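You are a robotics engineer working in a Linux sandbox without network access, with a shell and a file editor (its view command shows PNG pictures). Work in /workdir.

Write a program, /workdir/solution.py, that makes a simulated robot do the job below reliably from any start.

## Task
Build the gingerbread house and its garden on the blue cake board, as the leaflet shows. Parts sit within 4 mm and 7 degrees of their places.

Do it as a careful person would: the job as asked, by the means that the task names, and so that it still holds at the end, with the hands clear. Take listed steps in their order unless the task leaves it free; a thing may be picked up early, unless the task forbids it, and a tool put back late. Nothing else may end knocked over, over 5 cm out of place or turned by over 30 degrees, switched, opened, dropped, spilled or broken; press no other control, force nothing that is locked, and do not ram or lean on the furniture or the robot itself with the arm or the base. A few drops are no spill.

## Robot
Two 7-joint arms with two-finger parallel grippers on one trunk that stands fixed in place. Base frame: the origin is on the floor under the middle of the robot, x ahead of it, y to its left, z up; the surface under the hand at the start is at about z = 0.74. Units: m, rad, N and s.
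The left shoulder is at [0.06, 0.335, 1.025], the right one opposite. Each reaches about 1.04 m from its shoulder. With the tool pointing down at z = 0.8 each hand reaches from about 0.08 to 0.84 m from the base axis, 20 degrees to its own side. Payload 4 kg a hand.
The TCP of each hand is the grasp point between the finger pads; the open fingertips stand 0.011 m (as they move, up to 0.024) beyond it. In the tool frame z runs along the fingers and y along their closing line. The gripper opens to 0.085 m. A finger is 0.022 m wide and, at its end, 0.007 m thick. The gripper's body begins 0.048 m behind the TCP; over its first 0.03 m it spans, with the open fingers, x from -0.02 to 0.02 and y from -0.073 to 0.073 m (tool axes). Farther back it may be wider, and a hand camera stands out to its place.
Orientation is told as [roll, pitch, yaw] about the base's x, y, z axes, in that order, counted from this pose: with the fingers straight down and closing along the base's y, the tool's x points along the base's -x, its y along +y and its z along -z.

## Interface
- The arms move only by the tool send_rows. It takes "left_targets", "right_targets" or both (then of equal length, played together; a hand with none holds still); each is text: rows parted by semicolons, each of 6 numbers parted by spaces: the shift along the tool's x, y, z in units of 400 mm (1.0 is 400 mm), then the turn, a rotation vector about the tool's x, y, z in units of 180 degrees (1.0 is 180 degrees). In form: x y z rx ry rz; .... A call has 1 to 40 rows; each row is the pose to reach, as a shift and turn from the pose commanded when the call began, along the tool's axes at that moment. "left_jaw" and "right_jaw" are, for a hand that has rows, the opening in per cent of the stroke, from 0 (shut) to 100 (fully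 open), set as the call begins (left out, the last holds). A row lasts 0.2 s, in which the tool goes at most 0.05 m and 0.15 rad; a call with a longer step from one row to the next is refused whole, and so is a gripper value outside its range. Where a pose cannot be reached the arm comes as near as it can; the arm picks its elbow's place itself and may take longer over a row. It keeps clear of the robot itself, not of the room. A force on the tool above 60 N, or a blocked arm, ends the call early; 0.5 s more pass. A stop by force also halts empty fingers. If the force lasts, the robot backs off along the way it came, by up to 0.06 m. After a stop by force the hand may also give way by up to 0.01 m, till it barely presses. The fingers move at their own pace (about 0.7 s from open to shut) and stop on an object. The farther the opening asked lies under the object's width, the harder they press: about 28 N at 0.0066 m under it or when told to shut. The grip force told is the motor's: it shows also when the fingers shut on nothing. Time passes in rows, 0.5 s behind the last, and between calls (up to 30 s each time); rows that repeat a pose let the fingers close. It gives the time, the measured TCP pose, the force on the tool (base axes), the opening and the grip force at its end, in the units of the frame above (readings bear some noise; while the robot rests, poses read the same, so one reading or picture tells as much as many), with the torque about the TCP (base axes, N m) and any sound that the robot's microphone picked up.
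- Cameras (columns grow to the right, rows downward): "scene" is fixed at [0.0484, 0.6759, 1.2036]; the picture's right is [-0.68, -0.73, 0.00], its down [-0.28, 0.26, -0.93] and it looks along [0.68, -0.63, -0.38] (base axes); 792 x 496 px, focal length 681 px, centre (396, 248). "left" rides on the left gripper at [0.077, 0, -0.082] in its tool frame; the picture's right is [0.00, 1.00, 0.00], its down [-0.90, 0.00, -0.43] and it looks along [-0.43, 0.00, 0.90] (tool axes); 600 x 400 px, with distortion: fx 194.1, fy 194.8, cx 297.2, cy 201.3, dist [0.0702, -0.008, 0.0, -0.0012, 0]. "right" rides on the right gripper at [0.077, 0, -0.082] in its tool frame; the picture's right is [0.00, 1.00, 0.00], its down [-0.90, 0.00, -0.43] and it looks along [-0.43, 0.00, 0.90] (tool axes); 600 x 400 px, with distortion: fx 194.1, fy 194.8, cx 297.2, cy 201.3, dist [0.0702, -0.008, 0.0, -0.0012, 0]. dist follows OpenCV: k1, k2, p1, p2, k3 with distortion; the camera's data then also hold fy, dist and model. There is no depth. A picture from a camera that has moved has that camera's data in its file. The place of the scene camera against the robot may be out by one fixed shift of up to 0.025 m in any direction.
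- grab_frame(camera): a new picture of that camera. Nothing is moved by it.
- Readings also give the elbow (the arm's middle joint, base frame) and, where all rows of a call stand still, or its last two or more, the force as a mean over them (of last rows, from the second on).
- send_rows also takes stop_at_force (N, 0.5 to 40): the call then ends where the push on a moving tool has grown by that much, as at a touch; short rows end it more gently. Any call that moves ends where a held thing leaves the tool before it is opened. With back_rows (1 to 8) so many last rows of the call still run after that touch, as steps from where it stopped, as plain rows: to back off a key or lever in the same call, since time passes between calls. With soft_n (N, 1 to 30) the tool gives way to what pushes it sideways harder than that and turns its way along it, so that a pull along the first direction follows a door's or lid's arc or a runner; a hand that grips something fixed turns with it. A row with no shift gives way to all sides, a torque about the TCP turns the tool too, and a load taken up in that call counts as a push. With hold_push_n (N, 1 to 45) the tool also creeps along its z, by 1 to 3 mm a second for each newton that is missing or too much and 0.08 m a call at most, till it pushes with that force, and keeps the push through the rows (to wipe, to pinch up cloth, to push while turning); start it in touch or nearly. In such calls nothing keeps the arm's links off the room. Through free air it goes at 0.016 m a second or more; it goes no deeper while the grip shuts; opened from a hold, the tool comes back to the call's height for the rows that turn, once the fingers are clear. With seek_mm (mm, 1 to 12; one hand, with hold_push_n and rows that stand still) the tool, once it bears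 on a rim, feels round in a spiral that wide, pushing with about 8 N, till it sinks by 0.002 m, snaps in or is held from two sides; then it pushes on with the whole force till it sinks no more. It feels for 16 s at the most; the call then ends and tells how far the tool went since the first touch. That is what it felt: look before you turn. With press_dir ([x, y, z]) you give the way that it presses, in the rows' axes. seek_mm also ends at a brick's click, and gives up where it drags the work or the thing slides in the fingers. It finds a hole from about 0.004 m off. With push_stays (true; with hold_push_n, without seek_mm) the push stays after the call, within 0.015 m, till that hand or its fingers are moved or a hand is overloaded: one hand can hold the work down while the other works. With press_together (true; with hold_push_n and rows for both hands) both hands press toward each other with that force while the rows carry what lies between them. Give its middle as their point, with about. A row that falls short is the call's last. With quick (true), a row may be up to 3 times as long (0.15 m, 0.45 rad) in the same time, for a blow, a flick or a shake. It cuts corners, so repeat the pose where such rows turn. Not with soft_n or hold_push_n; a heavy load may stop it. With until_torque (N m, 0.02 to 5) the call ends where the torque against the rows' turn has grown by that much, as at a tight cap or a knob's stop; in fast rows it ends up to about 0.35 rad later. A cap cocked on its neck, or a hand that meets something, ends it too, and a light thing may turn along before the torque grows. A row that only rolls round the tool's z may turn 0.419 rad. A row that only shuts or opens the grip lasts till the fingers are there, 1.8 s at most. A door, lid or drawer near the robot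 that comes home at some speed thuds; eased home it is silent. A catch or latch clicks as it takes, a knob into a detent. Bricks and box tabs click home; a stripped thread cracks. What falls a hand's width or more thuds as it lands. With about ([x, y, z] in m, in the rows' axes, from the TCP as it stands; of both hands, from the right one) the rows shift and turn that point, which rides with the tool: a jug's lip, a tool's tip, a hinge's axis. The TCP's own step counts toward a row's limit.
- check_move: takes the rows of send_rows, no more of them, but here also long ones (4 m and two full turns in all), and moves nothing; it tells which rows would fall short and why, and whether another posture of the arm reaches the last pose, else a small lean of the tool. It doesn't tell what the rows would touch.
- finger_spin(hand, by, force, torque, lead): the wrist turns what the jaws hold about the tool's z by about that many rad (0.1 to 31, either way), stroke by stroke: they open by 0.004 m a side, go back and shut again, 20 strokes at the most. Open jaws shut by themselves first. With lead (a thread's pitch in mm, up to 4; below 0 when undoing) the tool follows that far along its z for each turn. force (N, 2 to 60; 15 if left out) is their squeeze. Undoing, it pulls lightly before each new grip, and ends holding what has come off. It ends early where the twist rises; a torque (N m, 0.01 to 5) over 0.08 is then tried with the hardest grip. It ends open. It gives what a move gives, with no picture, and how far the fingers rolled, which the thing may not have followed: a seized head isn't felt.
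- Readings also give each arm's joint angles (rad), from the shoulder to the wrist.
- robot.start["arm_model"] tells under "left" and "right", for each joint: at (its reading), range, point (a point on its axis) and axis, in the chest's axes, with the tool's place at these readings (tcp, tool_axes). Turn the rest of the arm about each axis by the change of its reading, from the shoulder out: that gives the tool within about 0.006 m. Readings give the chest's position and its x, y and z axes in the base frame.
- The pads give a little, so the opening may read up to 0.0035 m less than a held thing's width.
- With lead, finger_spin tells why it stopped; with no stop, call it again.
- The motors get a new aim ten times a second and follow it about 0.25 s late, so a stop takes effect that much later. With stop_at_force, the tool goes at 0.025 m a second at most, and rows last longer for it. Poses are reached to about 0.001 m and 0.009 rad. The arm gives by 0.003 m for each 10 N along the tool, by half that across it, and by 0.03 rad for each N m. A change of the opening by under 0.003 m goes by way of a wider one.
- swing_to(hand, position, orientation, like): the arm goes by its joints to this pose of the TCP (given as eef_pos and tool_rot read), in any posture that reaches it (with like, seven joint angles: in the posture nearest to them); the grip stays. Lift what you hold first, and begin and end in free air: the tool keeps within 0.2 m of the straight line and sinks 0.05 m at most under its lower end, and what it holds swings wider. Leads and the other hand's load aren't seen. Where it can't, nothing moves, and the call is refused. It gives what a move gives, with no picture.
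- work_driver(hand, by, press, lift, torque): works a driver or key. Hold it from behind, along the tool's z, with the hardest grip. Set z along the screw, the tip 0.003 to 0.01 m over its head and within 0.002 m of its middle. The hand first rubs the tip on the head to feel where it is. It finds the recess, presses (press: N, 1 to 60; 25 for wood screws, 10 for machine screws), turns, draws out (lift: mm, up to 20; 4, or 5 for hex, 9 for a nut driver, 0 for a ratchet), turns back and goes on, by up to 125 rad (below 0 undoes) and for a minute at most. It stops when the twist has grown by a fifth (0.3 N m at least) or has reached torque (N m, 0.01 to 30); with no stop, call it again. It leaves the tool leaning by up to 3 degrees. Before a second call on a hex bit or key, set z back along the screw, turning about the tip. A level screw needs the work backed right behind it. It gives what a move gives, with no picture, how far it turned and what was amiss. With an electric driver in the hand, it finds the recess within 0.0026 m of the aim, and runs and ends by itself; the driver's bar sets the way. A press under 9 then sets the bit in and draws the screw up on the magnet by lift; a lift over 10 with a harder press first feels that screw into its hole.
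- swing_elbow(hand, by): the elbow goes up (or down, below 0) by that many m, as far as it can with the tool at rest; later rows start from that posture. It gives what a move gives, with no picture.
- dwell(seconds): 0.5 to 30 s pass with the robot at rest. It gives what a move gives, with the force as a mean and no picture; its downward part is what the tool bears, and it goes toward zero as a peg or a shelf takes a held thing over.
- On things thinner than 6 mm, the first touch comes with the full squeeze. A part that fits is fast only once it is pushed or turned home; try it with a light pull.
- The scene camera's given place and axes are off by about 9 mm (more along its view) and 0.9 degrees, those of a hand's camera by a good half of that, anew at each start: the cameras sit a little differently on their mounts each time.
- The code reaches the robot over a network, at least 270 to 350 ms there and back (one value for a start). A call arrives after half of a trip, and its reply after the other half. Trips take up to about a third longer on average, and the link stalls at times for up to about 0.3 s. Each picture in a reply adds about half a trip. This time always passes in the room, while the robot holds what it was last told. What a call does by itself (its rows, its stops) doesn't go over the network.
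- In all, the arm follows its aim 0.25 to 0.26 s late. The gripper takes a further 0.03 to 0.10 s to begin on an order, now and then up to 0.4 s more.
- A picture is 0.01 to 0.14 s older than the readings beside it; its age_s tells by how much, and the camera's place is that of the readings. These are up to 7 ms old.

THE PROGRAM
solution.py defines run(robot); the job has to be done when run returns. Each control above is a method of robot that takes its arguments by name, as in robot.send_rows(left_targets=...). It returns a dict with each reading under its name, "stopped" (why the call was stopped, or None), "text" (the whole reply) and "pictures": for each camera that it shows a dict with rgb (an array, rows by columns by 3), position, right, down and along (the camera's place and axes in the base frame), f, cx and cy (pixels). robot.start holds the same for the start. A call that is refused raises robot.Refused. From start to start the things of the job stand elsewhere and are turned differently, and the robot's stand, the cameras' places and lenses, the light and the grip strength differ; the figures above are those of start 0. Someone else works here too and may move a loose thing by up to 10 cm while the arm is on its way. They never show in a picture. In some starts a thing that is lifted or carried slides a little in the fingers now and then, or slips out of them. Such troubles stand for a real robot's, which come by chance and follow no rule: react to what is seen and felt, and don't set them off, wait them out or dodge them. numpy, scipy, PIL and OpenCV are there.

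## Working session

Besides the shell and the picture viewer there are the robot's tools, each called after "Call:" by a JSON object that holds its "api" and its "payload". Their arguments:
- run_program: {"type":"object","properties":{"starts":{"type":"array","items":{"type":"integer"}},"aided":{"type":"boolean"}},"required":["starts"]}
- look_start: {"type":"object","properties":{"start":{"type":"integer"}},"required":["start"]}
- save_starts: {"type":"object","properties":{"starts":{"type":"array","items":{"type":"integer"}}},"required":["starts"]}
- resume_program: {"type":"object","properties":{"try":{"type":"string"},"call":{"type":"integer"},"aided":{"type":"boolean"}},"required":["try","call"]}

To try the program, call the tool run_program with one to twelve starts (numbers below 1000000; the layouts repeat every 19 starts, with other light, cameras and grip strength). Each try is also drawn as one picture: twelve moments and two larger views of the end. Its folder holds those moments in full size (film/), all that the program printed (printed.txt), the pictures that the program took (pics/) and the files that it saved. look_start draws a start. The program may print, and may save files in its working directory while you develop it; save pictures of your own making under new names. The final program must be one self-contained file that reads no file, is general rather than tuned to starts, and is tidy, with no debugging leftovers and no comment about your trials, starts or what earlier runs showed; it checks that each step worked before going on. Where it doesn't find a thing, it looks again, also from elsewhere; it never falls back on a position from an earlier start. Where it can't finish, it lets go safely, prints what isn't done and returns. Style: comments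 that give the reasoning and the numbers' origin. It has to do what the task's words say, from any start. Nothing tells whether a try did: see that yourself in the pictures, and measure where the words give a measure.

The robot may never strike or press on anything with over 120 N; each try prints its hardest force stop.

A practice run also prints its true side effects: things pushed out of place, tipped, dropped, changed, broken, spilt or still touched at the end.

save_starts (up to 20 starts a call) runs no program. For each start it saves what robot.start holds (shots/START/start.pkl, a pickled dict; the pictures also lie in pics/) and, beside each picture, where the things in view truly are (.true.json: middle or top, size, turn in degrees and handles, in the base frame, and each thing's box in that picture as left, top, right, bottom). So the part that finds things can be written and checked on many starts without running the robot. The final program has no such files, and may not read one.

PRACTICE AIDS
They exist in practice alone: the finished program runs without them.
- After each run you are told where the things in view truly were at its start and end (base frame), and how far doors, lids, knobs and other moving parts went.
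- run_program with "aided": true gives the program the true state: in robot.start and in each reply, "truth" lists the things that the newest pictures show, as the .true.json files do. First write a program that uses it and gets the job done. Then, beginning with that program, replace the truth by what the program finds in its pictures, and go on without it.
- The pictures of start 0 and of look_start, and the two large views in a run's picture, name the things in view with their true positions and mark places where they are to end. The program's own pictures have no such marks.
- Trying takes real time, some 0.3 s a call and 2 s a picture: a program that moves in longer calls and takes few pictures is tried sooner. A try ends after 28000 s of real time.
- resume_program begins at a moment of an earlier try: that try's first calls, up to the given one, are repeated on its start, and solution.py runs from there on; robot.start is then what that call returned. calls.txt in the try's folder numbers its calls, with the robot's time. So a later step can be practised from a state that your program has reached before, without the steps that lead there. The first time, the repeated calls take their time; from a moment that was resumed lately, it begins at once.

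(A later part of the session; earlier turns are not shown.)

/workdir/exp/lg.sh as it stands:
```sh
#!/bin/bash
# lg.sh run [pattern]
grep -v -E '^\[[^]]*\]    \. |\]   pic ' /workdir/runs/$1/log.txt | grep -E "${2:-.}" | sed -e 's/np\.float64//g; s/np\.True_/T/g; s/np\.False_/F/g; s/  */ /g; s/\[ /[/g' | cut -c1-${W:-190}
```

```bash
cd /workdir; export OMP_NUM_THREADS=1 OPENBLAS_NUM_THREADS=1; for s in 96 98 99 101 102 104 107 108; do echo == $s; W=200 bash exp/lg.sh 022_start$s 'PRINT|END|Traceback|draw_board|hemmer|CHECK|REFUSED|unbend'; done; cat exp/lolstat.py; cat exp/chk.py; cat exp/last.py
```

```text
== 96
[477 r788 c65 s680] PRINT Trouble: the chimney did not go home.
[800 r1312 c96 s1132] PRINT Trouble: the lollipop did not go home.
[952 r1552 c114 s1338] PRINT Trouble: the lollipop does not sit.
[1058 r1695 c128 s1488] PRINT Trouble: the lollipop does not sit.
[1391 r2155 c164 s1952] PRINT All parts sit in their places.
[1391 r2155 c164 s1952] END; open [] memory MB 372
== 98
[772 r1208 c95 s1083] PRINT Trouble: the lollipop does not sit.
[1144 r1756 c140 s1606] PRINT All parts sit in their places.
[1144 r1756 c140 s1606] END; open [] memory MB 416
== 99
[978 r1631 c114 s1426] PRINT Trouble: the fence did not go home.
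[1059 r1760 c126 s1556] PRINT All parts sit in their places.
[1059 r1760 c126 s1556] END; open [] memory MB 395
== 101
[789 r1205 c93 s1076] PRINT Trouble: the lollipop did not go home.
[1147 r1703 c132 s1561] PRINT All parts sit in their places.
[1147 r1703 c132 s1561] END; open [] memory MB 384
== 102
[889 r1496 c98 s1287] PRINT Trouble: the lollipop does not sit.
[998 r1647 c112 s1448] PRINT Trouble: the lollipop did not go home.
[1455 r2366 c166 s2111] PRINT All parts sit in their places.
[1455 r2366 c166 s2111] END; open [] memory MB 380
== 104
[1091 r1708 c129 s1506] PRINT All parts sit in their places.
[1091 r1708 c129 s1506] END; open [] memory MB 395
== 107
[585 r947 c74 s870] unbend right [1.25 0.61 1.18 1.89 -0.94 0.74 1.35] (0.0s)
[744 r1226 c94 s1114] PRINT Trouble: the lollipop did not go home.
[994 r1667 c121 s1488] PRINT Trouble: the lollipop does not sit.
[1229 r2002 c152 s1834] PRINT Trouble: the roof panel is no longer where it was.
[1300 r2130 c165 s1946] PRINT All parts sit in their places.
[1300 r2130 c165 s1946] END; open [] memory MB 397
== 108
[415 r677 c58 s611] unbend right [0.41 0.38 0.4 1.61 -0.9 0.83 1.66] (0.0s)
[464 r744 c63 s677] PRINT Trouble: the pointed tree half is no longer where it was.
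[1073 r1714 c128 s1554] PRINT All parts sit in their places.
[1073 r1714 c128 s1554] END; open [] memory MB 392
exec(open('exp/dev.py').read())
import re
rows=[]
for d in sorted(glob.glob('runs/01[568]_*')+glob.glob('runs/02[1-9]_*')):
    if not os.path.exists(d+'/log.txt'): continue
    L=open(d+'/log.txt').read().split('\n')
    for i,l in enumerate(L):
        m=re.search(r'RELEASE lollipop (\d+\.\d+) \[([^\]]*)\]',l)
        if not m or float(m[1])>1.2: continue
        e=np.array(m[2].split(),float)
        j=next(k for k in range(i,len(L)) if re.search('SITS|PRINT|END',L[k])); ok='SITS' in L[j]
        pos=lambda s:np.array(re.search(r'\[([-\d\. ]+)\] q',s)[1].split(),float)
        mv=[x for x in L[max(i-40,0):i] if 'send_rows' in x]; hand=mv[-1].split('send_rows ')[1].split()[0]; mv=[x for x in mv if 'send_rows '+hand in x]
        af=[x for x in L[i:i+6] if 'send_rows' in x]
        n=int(re.search(r'pic (\d+)',[x for x in L[i:j] if ' pic ' in x][0])[1]); p=pickle.load(open(d+'/v%03d.pkl'%n,'rb')); T=p['tools'][hand]
        B=p['bodies'][0][1]; near=lambda q:min([b[1] for b in q['bodies'] if b[0]=='lollipop' and not b[2]],key=lambda a:norm(a[:3,3]-T[:3,3]))
        at0=near(p)
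        try: n2=int(re.search(r'pic (\d+)',[x for x in L[j:] if ' pic ' in x][0])[1]); at1=near(pickle.load(open(d+'/v%03d.pkl'%n2,'rb')))
        except Exception: continue
        y=unit(T[:3,1]*(1,1,0)); x=np.cross(y,-Z); H=np.array([x,y])
        Fz=eval(re.search(r'F (\[[^\]]*\])',mv[-2])[1])[2]; Fz2=eval(re.search(r'F (\[[^\]]*\])',mv[-1])[1])[2]
        w=[float(re.search(r' w (\S+)',s)[1])*1000 for s in (mv[-1],af[0])]
        rows.append((ok,d[5:],hand[0],'tilt',(H@at0[:3,2]*57.3).round(1),'end',(H@(at1[:3,3]+52*at1[:3,2]-at0[:3,3]-52*at0[:3,2])).round(1),'zlean',(H@T[:3,2]*57.3).round(),'yz %.0f'%(T[2,1]*57.3),'lift %.1f'%(pos(mv[-1])-pos(mv[-2]))[2],'stop' if 'force on' in mv[-2] else '----','F',Fz,Fz2,'z',e[2],'w %.1f %.1f'%tuple(w),'ball',carried(inv(T@shift(45*Z))@at0,52*Z[None])[0].round(),'dr',(H@(pos(af[0])-pos(mv[-1]))).round(1)))
for r in sorted(rows,key=lambda r:r[0]): print(int(r[0]),*[str(x).replace('  ',' ').replace('  ',' ') for x in r[1:]])
"""chk.py RUN...: last true places seen (aided runs) against the leaflet's places; or stdin lines 'label: b x y z yaw, w x y z yaw, ...'"""
import sys,glob,pickle,numpy as np
P={'w':[(-36,25,28,90),(36,25,28,90)],'d':[(0,-17,49,0)],'i':[(0,67,49,0)],'r':[(-36,25,79,0),(36,25,79,0)],'c':[(0,25,115,0)],'k':[(-108,30,32,0),(108,30,32,0)],'p':[(-108,30,47,90),(108,30,47,90)],'l':[(-80,-35,32,None),(80,-35,32,None)],'g':[(0,-80,22.5,0)],'f':[(-90,-80,18,0),(90,-80,18,0)]}
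K={'board':'b','wall':'w','door':'d','window':'i','roof':'r','chimney':'c','forked':'k','pointed':'p','lollipop':'l','gate':'g','fence':'f'}
def chk(label,T):
    b=[t for t in T if t[0]=='b'][0]; a=np.radians(b[4]); out=[]
    for k,x,y,z,yaw in T:
        if k=='b': continue
        d=np.array([x-b[1],y-b[2]]); q=np.array([d@(np.cos(a),np.sin(a)),d@(-np.sin(a),np.cos(a)),z-752])
        p=min(P[k],key=lambda p:np.linalg.norm(q-p[:3])); e=np.linalg.norm(q-p[:3]); r=0 if p[3] is None else abs((yaw-b[4]-p[3]+90)%180-90)
        out.append((e,r,k))
    print(label,len(out),'parts; worst mm',' '.join('%s%.1f'%(k,e) for e,r,k in sorted(out)[::-1][:4]),'; lollipops',' '.join('%.1f'%e for e,r,k in out if k=='l'),'; worst deg %d'%max(r for e,r,k in out))
for run in sys.argv[1:]:
    T=pickle.load(open(sorted(glob.glob(f'runs/{run}/v[0-9]*.pkl'))[-1],'rb'))['truth']
    chk(run,[(v,*np.array(t['centre'])*1000,t['yaw']) for t in T for k,v in K.items() if k in t['name'] and 'cutting' not in t['name']])
if not sys.argv[1:]:
    for l in sys.stdin:
        if ':' in l: n,s=l.split(':'); chk(n,[(x.split()[0],*map(float,x.split()[1:])) for x in s.split(',')])
"""last.py RUN...: crops of the board from the last two pictures -> tmp/o.png"""
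import sys,glob,pickle,numpy as np,cv2
from PIL import Image
T=[]
for run in sys.argv[1:]:
    F=sorted(glob.glob(f'runs/{run}/v[0-9]*.pkl'))[-2:]
    I=[pickle.load(open(f,'rb'))['rgb'] for f in F] or [np.array(Image.open(f).convert('RGB')) for f in sorted(glob.glob(f'runs/{run}/pics/*.png'),key=lambda f:int(f.split('/')[-1].split('_')[0]))[-2:]]
    for im in I:
        x=im.astype(int); m=(x[...,2]>x[...,0]+35)&(x[...,2]>x[...,1]+15); ys,xs=np.nonzero(m)
        cx,cy=(int(np.clip(np.mean(np.percentile(xs,[3,97])),130,470)),int(np.clip(np.mean(np.percentile(ys,[3,97])),120,280))) if len(xs) else (300,200)
        c=cv2.resize(im[cy-120:cy+120,cx-130:cx+130],(390,360),interpolation=cv2.INTER_CUBIC); cv2.putText(c,run,(4,16),0,.5,(255,255,0),1); T.append(c)
while len(T)%4: T.append(T[0]*0)
Image.fromarray(np.vstack([np.hstack(T[i:i+4]) for i in range(0,len(T),4)])).save('tmp/o.png')
```

```bash
cd /workdir; export OMP_NUM_THREADS=1 OPENBLAS_NUM_THREADS=1; python exp/chk.py <<E
96: b 595 117 752 79, d 611 115 801 80, i 529 130 801 80, w 577 157 780 169, k 586 229 784 -100, p 585 229 799 170, f 690 191 770 -101, r 576 158 831 80, l 615 32 784 0, w 564 86 780 169, k 546 16 784 80, p 546 16 799 170, r 563 87 831 -100, l 644 189 784 0, g 674 102 774 -101, c 569 122 867 -100
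98: b 521 20 752 175, d 522 36 801 175, i 515 -47 801 175, w 555 -8 780 -95, k 627 -21 784 -5, p 626 -21 799 85, f 618 91 770 175, r 554 -9 831 175, l 604 47 784 0, w 483 -2 780 -95, k 410 -1 784 175, p 410 -1 799 -95, f 438 108 770 -5, r 483 -3 831 -5, l 445 62 784 0, g 529 100 774 -5
99: b 549 -11 752 -77, d 532 -16 801 -77, p 555 102 799 13, f 490 -115 770 102, r 582 -41 831 103, l 498 60 784 0, w 565 29 780 13, k 554 102 784 -77, f 451 61 770 -77, r 565 29 831 -77, l 533 -96 784 0, g 470 -28 774 102, c 575 -6 867 -77
101: b 565 101 752 -4, d 564 85 801 -3, i 569 169 801 -4, w 603 124 780 86, k 675 124 784 176, p 675 124 799 86, f 650 15 770 -3, r 602 125 831 177, l 643 61 784 0, w 531 129 780 86, k 458 139 784 -4, p 458 139 799 87, f 470 28 770 -3, r 530 130 831 177, l 483 72 784 0, c 566 126 867 177
102: b 542 42 752 -166, d 537 57 801 -166, i 558 -24 801 -166, w 583 25 780 -76, k 655 38 784 -166, p 655 38 799 104, f 612 141 770 -167, r 582 26 831 14, l 456 57 784 0, w 513 8 780 -76, k 445 -14 784 -166, p 444 -14 799 104, f 437 98 770 13, r 512 8 831 14, l 612 95 784 0, g 524 120 774 13
104: b 639 54 752 -90, d 622 55 801 -90, i 706 55 801 90, w 664 90 780 179, k 669 -54 784 90, p 669 -54 799 179, f 559 -35 770 90, r 664 91 831 90, l 604 -26 784 0, w 664 18 780 179, k 670 162 784 -90, p 670 162 799 -180, f 560 145 770 90, r 664 19 831 -90, l 604 135 784 0, g 558 54 774 90
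107: b 631 -24 752 92, d 646 -23 801 -88, i 562 -25 801 92, w 606 -61 780 -178, p 604 -133 799 -178, r 603 12 831 92, l 664 57 784 0, w 604 11 780 2, k 597 84 784 92, p 597 84 799 -178, f 708 70 770 -88, r 607 -60 831 92, g 711 -22 774 -89, c 605 -24 867 -88
108: b 572 89 752 -1, d 571 71 801 178, i 574 156 801 -2, w 609 112 780 89, k 681 117 784 179, p 681 116 799 89, f 660 6 770 -1, r 608 112 831 -2, l 490 56 784 0, w 537 114 780 89, k 464 121 784 -1, p 465 121 799 88, f 479 12 770 179, r 536 115 831 178, l 651 52 784 0, c 572 115 867 -2
E
python exp/last.py 022_start96 022_start98 022_start99 022_start101 022_start102 022_start104 022_start107 022_start108; python exp/lolstat.py | grep ' 022'
```

```text
96 15 parts; worst mm r1.6 c1.5 d1.4 p1.3 ; lollipops 0.9 0.6 ; worst deg 1
98 15 parts; worst mm k2.0 p1.7 r1.2 g1.2 ; lollipops 0.9 0.7 ; worst deg 0
99 12 parts; worst mm f2.3 f2.1 c1.8 g1.5 ; lollipops 1.4 0.8 ; worst deg 1
101 15 parts; worst mm r1.8 r1.7 p1.5 k1.5 ; lollipops 0.8 0.4 ; worst deg 1
102 15 parts; worst mm f2.1 d1.7 f1.7 r1.5 ; lollipops 0.4 0.9 ; worst deg 1
104 15 parts; worst mm f1.4 g1.1 p1.0 k1.0 ; lollipops 0.0 1.0 ; worst deg 1
107 13 parts; worst mm i2.4 d2.0 r2.0 c1.3 ; lollipops 0.8 ; worst deg 1
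108 15 parts; worst mm f2.2 f1.6 l1.5 w1.5 ; lollipops 1.5 0.7 ; worst deg 1
0 022_start102 l tilt [ 0.9 -1.4] end [-5.3 4. ] zlean [ 24. -13.] yz -14 lift -19.6 ---- F 0.3 0.1 z -0.4 w 19.9 25.9 ball [ 83. -100. 27.] dr [114.4 -89.1]
0 022_start107 l tilt [1.5 0.9] end [ 1.4 -3.3] zlean [-47. -16.] yz -29 lift -99.0 ---- F -0.4 0.3 z -0.5 w 15.8 26.1 ball [ 46. -101. 23.] dr [ -29. -131.2]
0 022_start96 l tilt [-0.2 -0.8] end [ 1.4 -5.4] zlean [19. -1.] yz -1 lift -74.6 ---- F 0.6 -0.3 z -1.0 w 35.4 27.2 ball [83. 97. 22.] dr [ 91. 110.2]
0 022_start96 l tilt [-4.7 -0.1] end [-5.5 0.4] zlean [ 0. -0.] yz -0 lift -3.3 ---- F 0.3 1.3 z -1.4 w 22.6 25.2 ball [-0. 1. 1.] dr [-0.3 0.4]
0 022_start98 l tilt [-2. 1.] end [-1.2 4.9] zlean [56. 3.] yz 19 lift -2.9 ---- F -0.2 0.9 z 0.3 w 22.3 25.4 ball [ 0. 0. 20.] dr [0. 0.]
1 022_start101 r tilt [0.8 0.1] end [-0.7 -0.4] zlean [54. 2.] yz 6 lift -3.4 ---- F 0.4 3.3 z -0.1 w 23.5 26.7 ball [ 4. 1. 24.] dr [ 0.3 -1. ]
1 022_start101 l tilt [0.2 1.1] end [ 0.3 -0.3] zlean [55. 2.] yz 7 lift -2.3 ---- F -0.2 1.3 z 0.1 w 23.2 26.9 ball [ 1. 1. 23.] dr [-0.1 -0.1]
1 022_start102 r tilt [-2.5 3.5] end [-0.4 -1.1] zlean [ 9. 13.] yz 13 lift -10.5 ---- F 0.4 0.7 z 0.9 w 35.9 25.9 ball [ 74. 103. 72.] dr [ 93. 123.4]
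1 022_start102 l tilt [-0.9 0.5] end [ 0.7 -0.1] zlean [-8. 34.] yz 34 lift -46.6 ---- F -0.6 0.1 z 0.8 w 20.3 26.6 ball [83. 91. 15.] dr [ 66.4 119. ]
1 022_start104 r tilt [-0.7 -0.8] end [0.8 0.6] zlean [-25. 20.] yz 22 lift -0.5 ---- F 0.2 0.0 z 0.5 w 36.5 27.2 ball [71. 84. -4.] dr [ 65. 108.6]
1 022_start104 l tilt [-1.3 -1.4] end [-0.2 -0.1] zlean [-20. -16.] yz -17 lift -41.7 ---- F 0.7 0.2 z -0.1 w 36.0 26.9 ball [-72. 15. 32.] dr [ 52.8 -95.6]
1 022_start107 l tilt [0.9 1.2] end [-0.6 0.7] zlean [ 28. -13.] yz -15 lift -92.2 ---- F -0.3 0.7 z -0.1 w 19.9 26.8 ball [ 71. -86. 25.] dr [101.5 -72.2]
1 022_start107 l tilt [ 2.1 -0.3] end [-0.8 0.3] zlean [ 1. -1.] yz -1 lift -2.2 ---- F 0.3 3.5 z -0.6 w 23.0 26.3 ball [ 1. -0. 16.] dr [-0.9 -0.5]
1 022_start108 l tilt [-0.2 -0.2] end [1.4 0. ] zlean [26. 7.] yz 8 lift -86.7 ---- F 0.9 0.0 z -0.2 w 20.4 27.1 ball [ 49. 124. 13.] dr [ 87. 131.5]
1 022_start108 l tilt [ 0.1 -1. ] end [-0.1 0.6] zlean [44. 3.] yz 4 lift -62.0 ---- F 0.1 -1.1 z -0.7 w 20.4 25.8 ball [ 24. -109. 13.] dr [ 72.3 -94.7]
1 022_start96 l tilt [ 1.1 -0.2] end [-1.1 0.6] zlean [-52. 12.] yz 29 lift -3.1 ---- F 0.4 0.7 z -0.3 w 22.7 26.0 ball [-1. -0. 22.] dr [ 0.1 -0. ]
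1 022_start96 l tilt [1.9 0.4] end [-0.7 -0.2] zlean [2. 0.] yz 0 lift -4.4 ---- F 0.4 1.8 z -0.5 w 22.8 26.2 ball [-1. 1. 3.] dr [-0.2 0.2]
1 022_start98 r tilt [-1.2 -0.7] end [-0.5 0.2] zlean [ 8. 10.] yz 10 lift -3.4 ---- F 0.9 3.2 z -0.1 w 22.7 26.5 ball [2. 0. 9.] dr [-0.3 0.2]
1 022_start98 l tilt [-0.3 -0.3] end [0.3 0.4] zlean [24. 15.] yz 16 lift -40.8 ---- F -0.7 -0.2 z 0.2 w 36.5 27.2 ball [99. 35. 16.] dr [109. 50.7]
1 022_start99 r tilt [ 0.1 -0.3] end [0.5 0.4] zlean [54. -6.] yz -18 lift -2.6 ---- F 0.2 1.3 z -0.3 w 22.4 25.8 ball [ 2. -0. 19.] dr [-0.1 0. ]
1 022_start99 l tilt [6.3 0.4] end [-1.3 -0.6] zlean [-51. -10.] yz -21 lift -3.5 ---- F 0.1 1.0 z -0.2 w 22.4 25.8 ball [-2. 0. 21.] dr [-0.4 -0. ]
```

View /workdir/tmp/o.png

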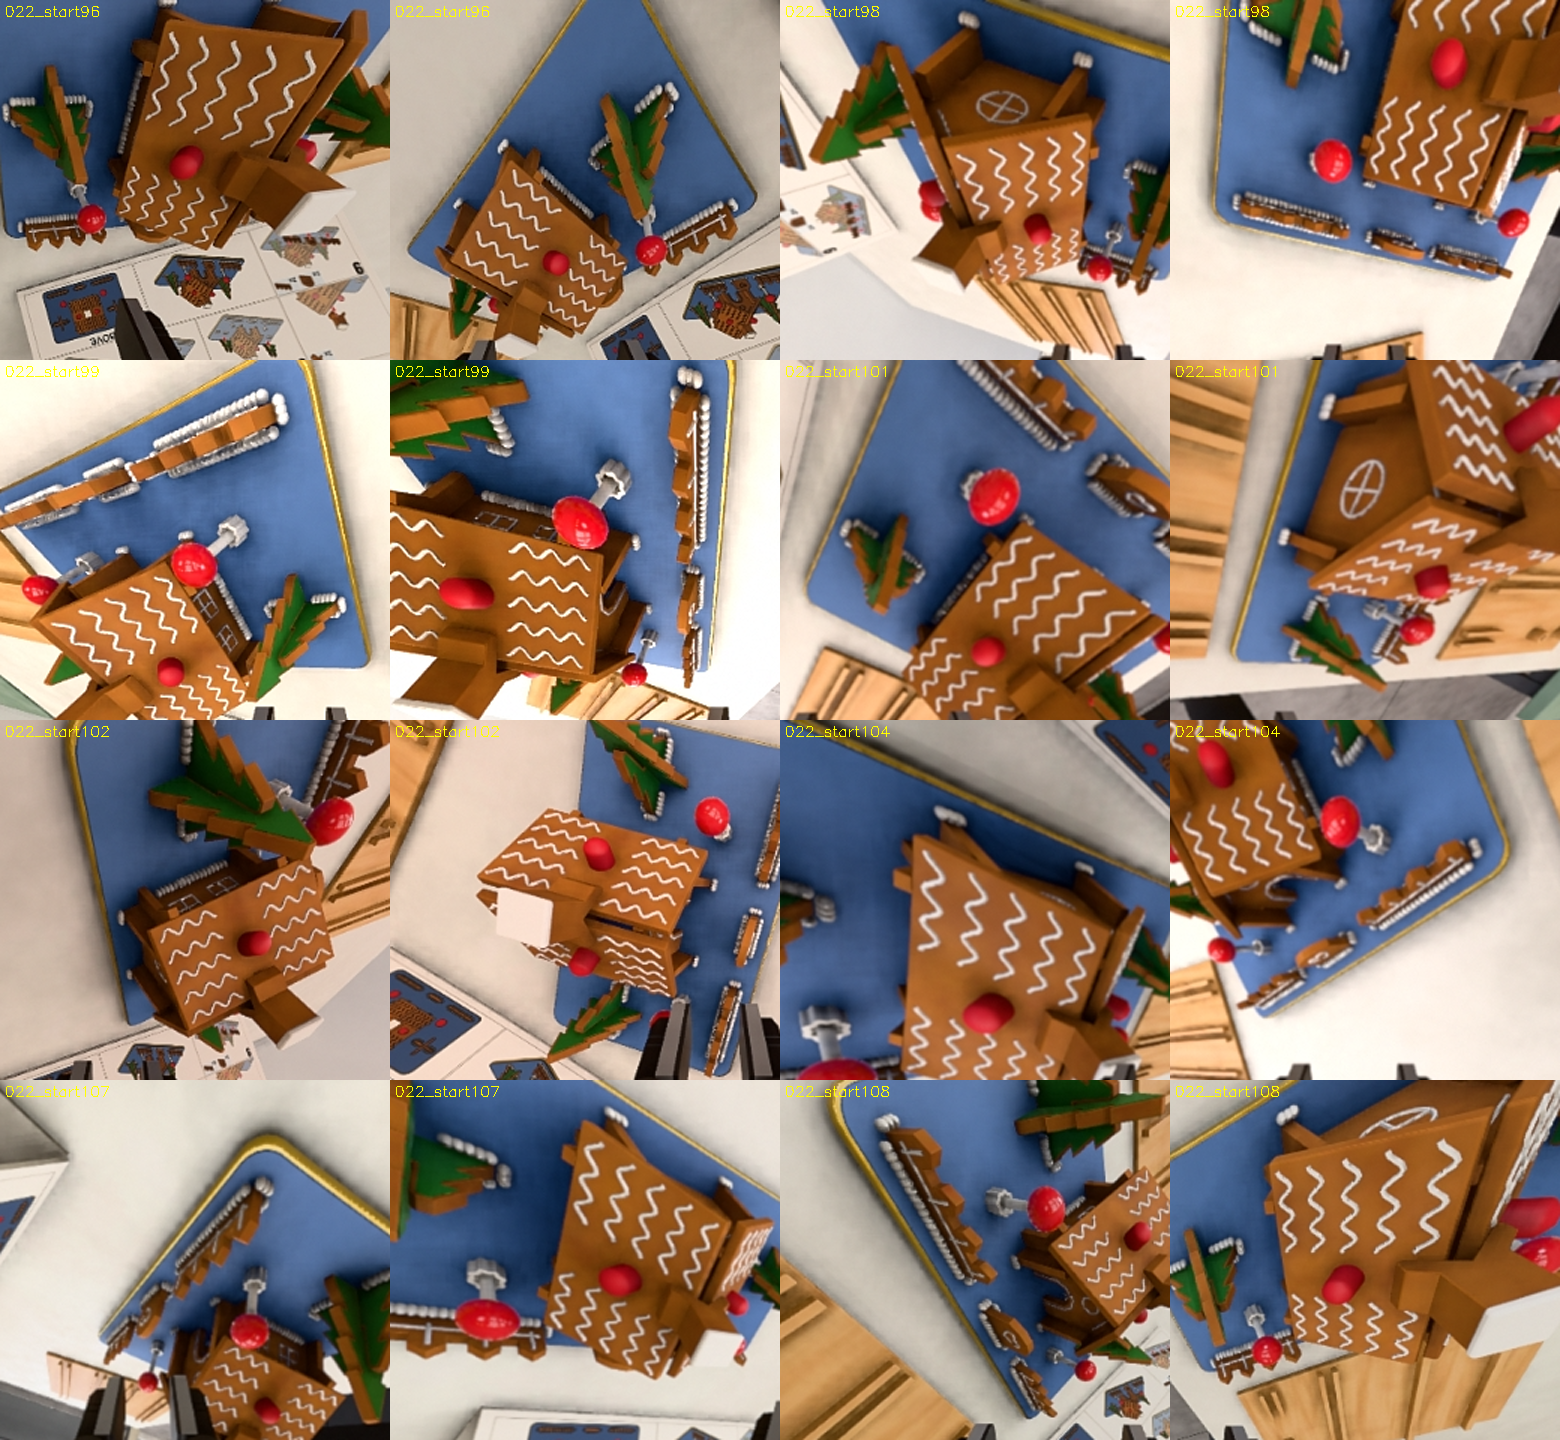

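```bash
cd /workdir; export OMP_NUM_THREADS=1 OPENBLAS_NUM_THREADS=1; cat exp/raw.py; for s in 96 99 107; do grep -E 'SEATS' runs/022_start$s/log.txt | cut -c1-400; grep -E ' pic ' runs/022_start$s/log.txt | tail -1; done; grep -nE 'SITS|PRINT' runs/022_start107/log.txt | tail -8 | cut -c1-200; grep -nE 'SITS|PRINT' runs/022_start96/log.txt | tail -5 | cut -c1-200
```

```text
"""raw.py run:n[:x,y,z[:size]] ... : raw pictures, cropped round a point"""
exec(open('exp/dev.py').read())
ims=[]
for a in sys.argv[1:]:
    p=a.split(':'); A,V=vload(p[0],[int(p[1])]); v=V[int(p[1])]; im=v.rgb
    if len(p)>2:
        q=carried(inv(v.camera),np.array([eval(p[2])],float)); u=v.pixels(q)[0][0]; r=int(float(p[3]) if len(p)>3 else 70)*194/norm(q)*1.2; r=int(r)
        x,y=u.astype(int); im=im[max(y-r,0):y+r,max(x-r,0):x+r]
    ims.append(fitto(im,int(os.environ.get('S',400)),400))
mont(ims,3,'tmp/o.png',labels=[a.split(':')[1] for a in sys.argv[1:]])
[1391 r2155 c164 s1952] SEATS [('wall', 0.15), ('wall', 0.19), ('door g', 0.29), ('window', 0.17), ('forked', 0.27), ('forked', 0.28), ('pointe', 0.21), ('pointe', 0.32), ('gate', 0.31), ('fence', 0.1), ('fence', 0.47), ('roof p', 0.24), ('lollip', 0.3), ('roof p', 0.24), ('lollip', 0.15), ('chimne', 0.3)]
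[1387 r2146 c160 s1940]   pic 223 left
[1059 r1760 c126 s1556] SEATS [('wall', 0.14), ('wall', 0.59), ('door g', 0.32), ('window', 0.52), ('forked', 0.29), ('forked', 0.16), ('pointe', 0.17), ('pointe', 0.23), ('gate', 0.3), ('fence', 0.29), ('fence', 0.29), ('roof p', 0.23), ('lollip', 0.25), ('roof p', 0.61), ('lollip', 0.15), ('chimne', 0.66)]
[1055 r1750 c121 s1545]   pic 173 right
[1300 r2130 c165 s1946] SEATS [('wall', 0.38), ('wall', 0.33), ('door g', 0.3), ('window', 0.44), ('forked', 0.13), ('forked', 0.29), ('pointe', 0.37), ('pointe', 0.43), ('gate', 0.29), ('fence', 0.29), ('fence', 0.3), ('roof p', 0.26), ('lollip', 0.25), ('roof p', 0.57), ('lollip', 0.17), ('chimne', 0.14)]
[1294 r2118 c159 s1931]   pic 214 right
826:[815 r1361 c102 s1210] put SITS lollipop 0.32 [-2.  -1.7 -0.8 -1.1  1.5 -0.9] (5.8s)
991:[994 r1667 c121 s1488] PRINT Trouble: the lollipop does not sit.
1101:[1092 r1799 c136 s1632] put SITS lollipop 0.12 [ 0.8  0.9 -0.1  0.8 -0.6  0.8] (7.7s)
1147:[1133 r1859 c142 s1692] put SITS fence 0.35 [-1.4 -0.1  0.2 -1.   1.2 -0.5] (3.5s)
1205:[1187 r1946 c148 s1771] put SITS gate 0.32 [ 0.7  1.1 -0.1  0.1 -0.1 -0.7] (3.6s)
1242:[1229 r2002 c152 s1834] PRINT Trouble: the roof panel is no longer where it was.
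1300:[1273 r2099 c159 s1901] put SITS fence 0.16 [ 0.3 -0.2  0.1 -0.2  0.9  0.2] (2.9s)
1335:[1300 r2130 c165 s1946] PRINT All parts sit in their places.
1188:[1154 r1818 c142 s1618] put SITS lollipop 0.31 [-1.4 -0.  -1.   0.7  1.  -0.8] (6.0s)
1251:[1221 r1907 c147 s1712] put SITS fence 0.32 [-0.2 -1.2  0.2 -1.1  0.3  0.5] (3.2s)
1317:[1288 r2005 c155 s1807] put SITS gate 0.27 [-0.2  0.1  0.4  0.2  0.6 -1.3] (4.0s)
1382:[1354 r2116 c160 s1899] put SITS fence 0.38 [ 1.4 -0.5 -0.2 -0.1 -0.9 -0.4] (2.8s)
1422:[1391 r2155 c164 s1952] PRINT All parts sit in their places.
```

View /workdir/runs/022_start107/film.png

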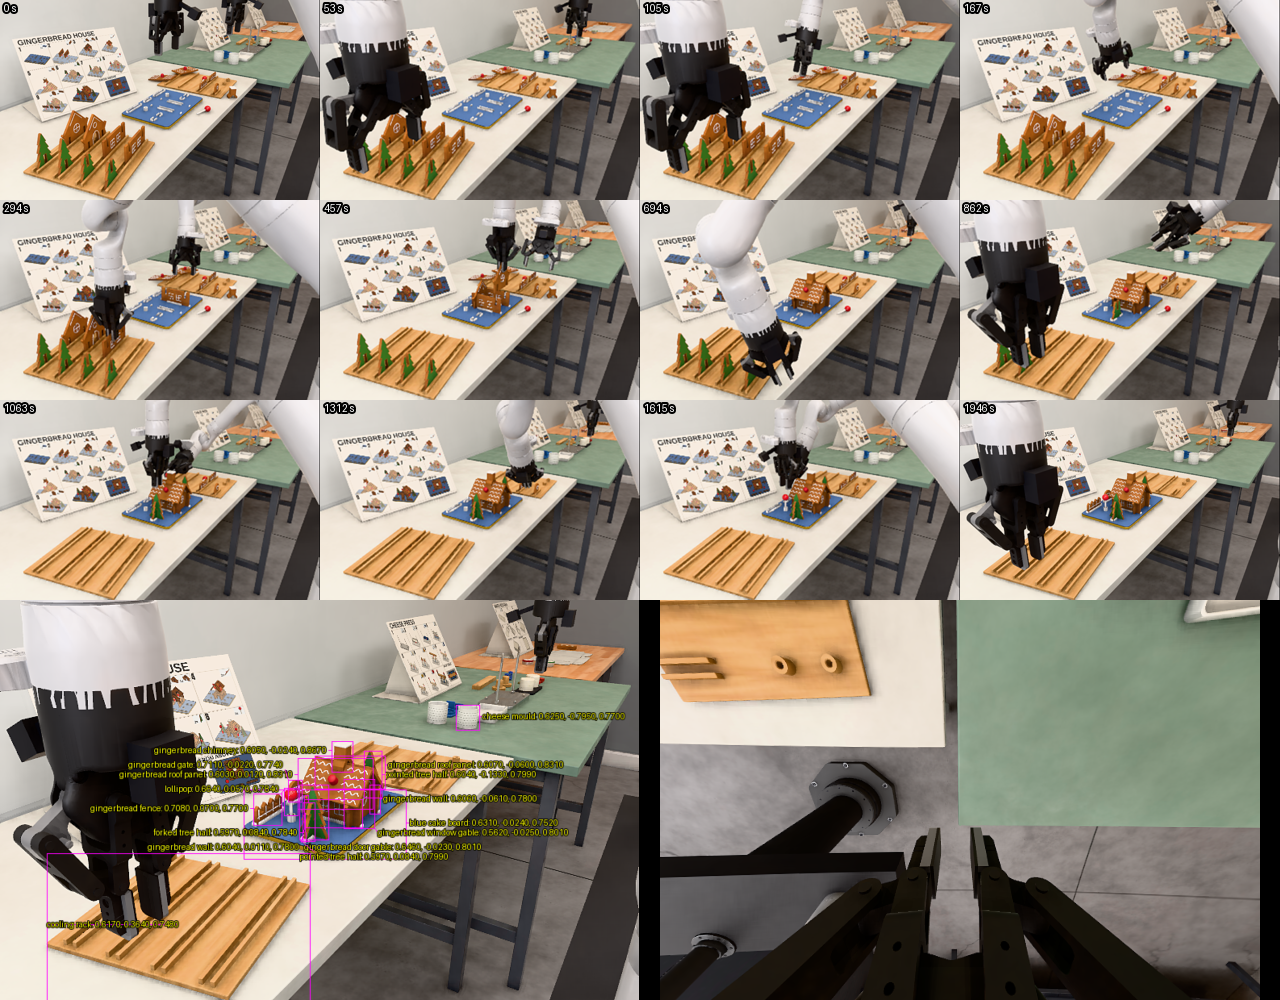

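```bash
cd /workdir; export OMP_NUM_THREADS=1 OPENBLAS_NUM_THREADS=1; sed -i 's/\[-2:\]/[-N:]/g; s/^T=\[\]$/import os; N=int(os.environ.get("N",2)); T=[]/' exp/last.py; N=4 python exp/last.py 022_start96 022_start99 022_start107; grep -n -B12 -A25 'roof panel is no longer' runs/022_start107/log.txt | grep -v '   \. ' | cut -c1-220; grep -n -B12 -A25 'half is no longer' runs/022_start108/log.txt | grep -v '   \. ' | cut -c1-220
```

```text
1231-[1217 r1984 c150 s1819]   pic 199 left
1236-[1226 r1996 c151 s1830]   pic 200 right
1237-[1226 r1997 c151 s1830] measure fence True [199, 200] moved [-0.1  0.7  1.9  0.6 -0.3 -0.5] blur 0.75 fit 166 0.75 credit 0.85 2494 (0.3s)
1239-[1229 r2001 c151 s1834]   pic 201 right
1240-[1229 r2002 c151 s1834] measure fence True [199, 200, 201] moved [-0.   1.2  1.6  0.6 -0.1 -0.3] blur 0.61 fit 267 0.81 credit 0.86 3488 (0.2s)
1241-[1229 r2002 c152 s1834] measure roof panel True [199, 200, 201] moved [ 1.  -3.7  1.1 -0.1 -0.5  5.8] blur 1.11 fit 105 0.89 credit 0.84 681 (0.2s)
1242:[1229 r2002 c152 s1834] PRINT Trouble: the roof panel is no longer where it was.
1244-[1230 r2005 c152 s1837] RECOUNT [606. -61. 831.]
1246-[1233 r2012 c152 s1840]   pic 202 right
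1250-[1240 r2028 c152 s1850]   pic 203 right
1254-[1246 r2039 c152 s1858]   pic 204 right
1255-[1246 r2040 c152 s1858] follow cake board True [202, 204, 203] moved [ 0.1 -0.2 -0.1  0.   0.   0.1] [664.     0.76] (0.1s)
1256-[1246 r2040 c153 s1858] measure wall True [202, 203, 204] moved [-0.2 -0.8 -0.1  0.1  0.3  0.4] blur 1.60 fit 86 0.57 credit 0.91 397 (0.4s)
1257-[1246 r2041 c153 s1858] measure forked tree half True [203, 202, 204] moved [ 0.6 -0.1 -0.2  0.1 -0.   0.4] blur 1.56 fit 119 0.56 credit 0.82 365 (0.4s)
1258-[1246 r2041 c154 s1858] measure pointed tree half True [203, 202, 204] moved [ 0.3 -0.5 -0.5 -0.1  0.1 -0.4] blur 0.68 fit 415 0.69 credit 0.73 1852 (0.2s)
1259-[1246 r2041 c154 s1858] measure pointed tree half True [204, 203] moved [-0.1 -1.9  0.2 -1.2 -0.4 -0.4] blur 1.43 fit 86 0.65 credit 0.60 215 (0.1s)
1260-[1246 r2041 c154 s1858] measure gate True [202, 204, 203] moved [ 0.1 -0.1 -0.9 -0.1 -0.1 -0.3] blur 0.99 fit 116 0.91 credit 0.79 1103 (0.1s)
1261-[1246 r2041 c154 s1858] measure fence True [202, 203, 204] moved [ 0.7  1.1 -0.5  0.6 -0.2  0.7] blur 0.83 fit 251 0.79 credit 0.71 1595 (0.2s)
1262-[1246 r2042 c154 s1858] measure roof panel True [202, 203, 204] moved [ 0.8 -1.1  0.3 -0.3 -0.1  0.1] blur 0.51 fit 656 0.91 credit 0.87 4797 (0.2s)
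1263-[1246 r2042 c155 s1858] measure ball True [202, 203, 204] moved [-0.5 -0.4  0.2  0.2 -0.2 -0. ] blur 0.85 fit 220 0.99 credit 0.96 682 (0.1s)
1264-[1246 r2042 c155 s1858] measure lollipop True [202, 203, 204] moved [ 0.7  0.5  0.3  1.3 -1.6 -0.1] blur 0.91 fit 254 0.96 credit 0.98 678 (0.7s)
1265-[1246 r2043 c155 s1858] measure roof panel True [202, 204, 203] moved [ 0.8  0.2 -1.6  0.2 -0.   0. ] blur 0.56 fit 555 0.93 credit 0.89 4175 (0.2s)
1266-[1246 r2043 c155 s1858] measure ball True [202, 204, 203] moved [ 0.2  0.5 -0.3 -0.2  0.1  0. ] blur 1.18 fit 136 0.99 credit 0.94 521 (0.1s)
1267-[1246 r2043 c156 s1858] measure lollipop True [202, 204, 203] moved [ 0.4  0.9 -0.4  0.3 -0.2 -0. ] blur 1.56 fit 141 0.96 credit 0.96 512 (0.6s)
455-[459 r735 c62 s672]   pic 77 left
456-[460 r737 c62 s672]   pic 78 right
457-[460 r737 c62 s672] follow cake board True [77, 78] moved [-0.2 -0.2 -0.  -0.  -0.  -0. ] [327.     0.78] (0.1s)
458-[460 r737 c62 s672] measure chimney True [77, 78] moved [-0.   1.1 -0.1  2.   0.2  0.5] blur 1.55 fit 55 0.65 credit 0.93 1084 (0.3s)
459-[460 r737 c62 s672] RELEASE chimney 0.34 [-0.3 -0.2 -0.1  1.8  0.1  0.4]
462-[463 r742 c62 s677]   pic 79 left
463-[464 r743 c62 s677]   pic 80 right
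464-[464 r743 c62 s677] follow cake board True [79, 80] moved [-0.   0.3  0.1 -0.  -0.  -0. ] [380.     0.79] (0.1s)
465-[464 r744 c63 s677] audit [79, 80] [('forked tree half', 0.09, 151), ('pointed tree half', -0.6, 155)]
466:[464 r744 c63 s677] PRINT Trouble: the pointed tree half is no longer where it was.
467-[464 r744 c63 s677] RECOUNT [653. 457. 797.]
471-[471 r752 c63 s690]   pic 81 left
475-[478 r760 c63 s699]   pic 82 left
482-[489 r770 c63 s712]   pic 83 left
483-[489 r770 c63 s712] follow rack True [83, 82, 81] moved [ 0.7 -0.4 -0.3  0.   0.   0. ] [253.     0.93] (0.1s)
484-[489 r770 c63 s712] measure forked tree half True [82, 83, 81] moved [ 0.5  1.8  0.4  1.8 -0.4  0.2] blur 0.79 fit 322 0.80 credit 0.85 1663 (0.2s)
485-[489 r770 c64 s712] measure forked tree half True [82, 83, 81] moved [-0.2  0.1 -0.3 -0.1 -0.1  0.1] blur 0.83 fit 284 0.76 credit 0.76 1521 (0.2s)
486-[489 r771 c64 s712] measure pointed tree half True [82, 83, 81] moved [-0.1  0.5 -0.5 -0.  -0.1  0.1] blur 0.72 fit 453 0.65 credit 0.81 2458 (0.2s)
487-[489 r771 c64 s712] measure pointed tree half True [82, 81, 83] moved [-0.5  0.2 -0.9 -0.2  0.1 -0.8] blur 0.70 fit 469 0.71 credit 0.85 2979 (0.2s)
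488-[489 r771 c64 s712] recount done (1.4s)
489-[489 r771 c64 s712] choose forked tree half 0.5 left (0.0s)
490-[489 r771 c64 s712] TAKE left forked tree half w7.0 at [-12.   0.  54.] z [ 0. -0. -1.] y [0. 1. 0.] lean 0 wider (np.float64(0.0),)  [458. 465. 781.]
```

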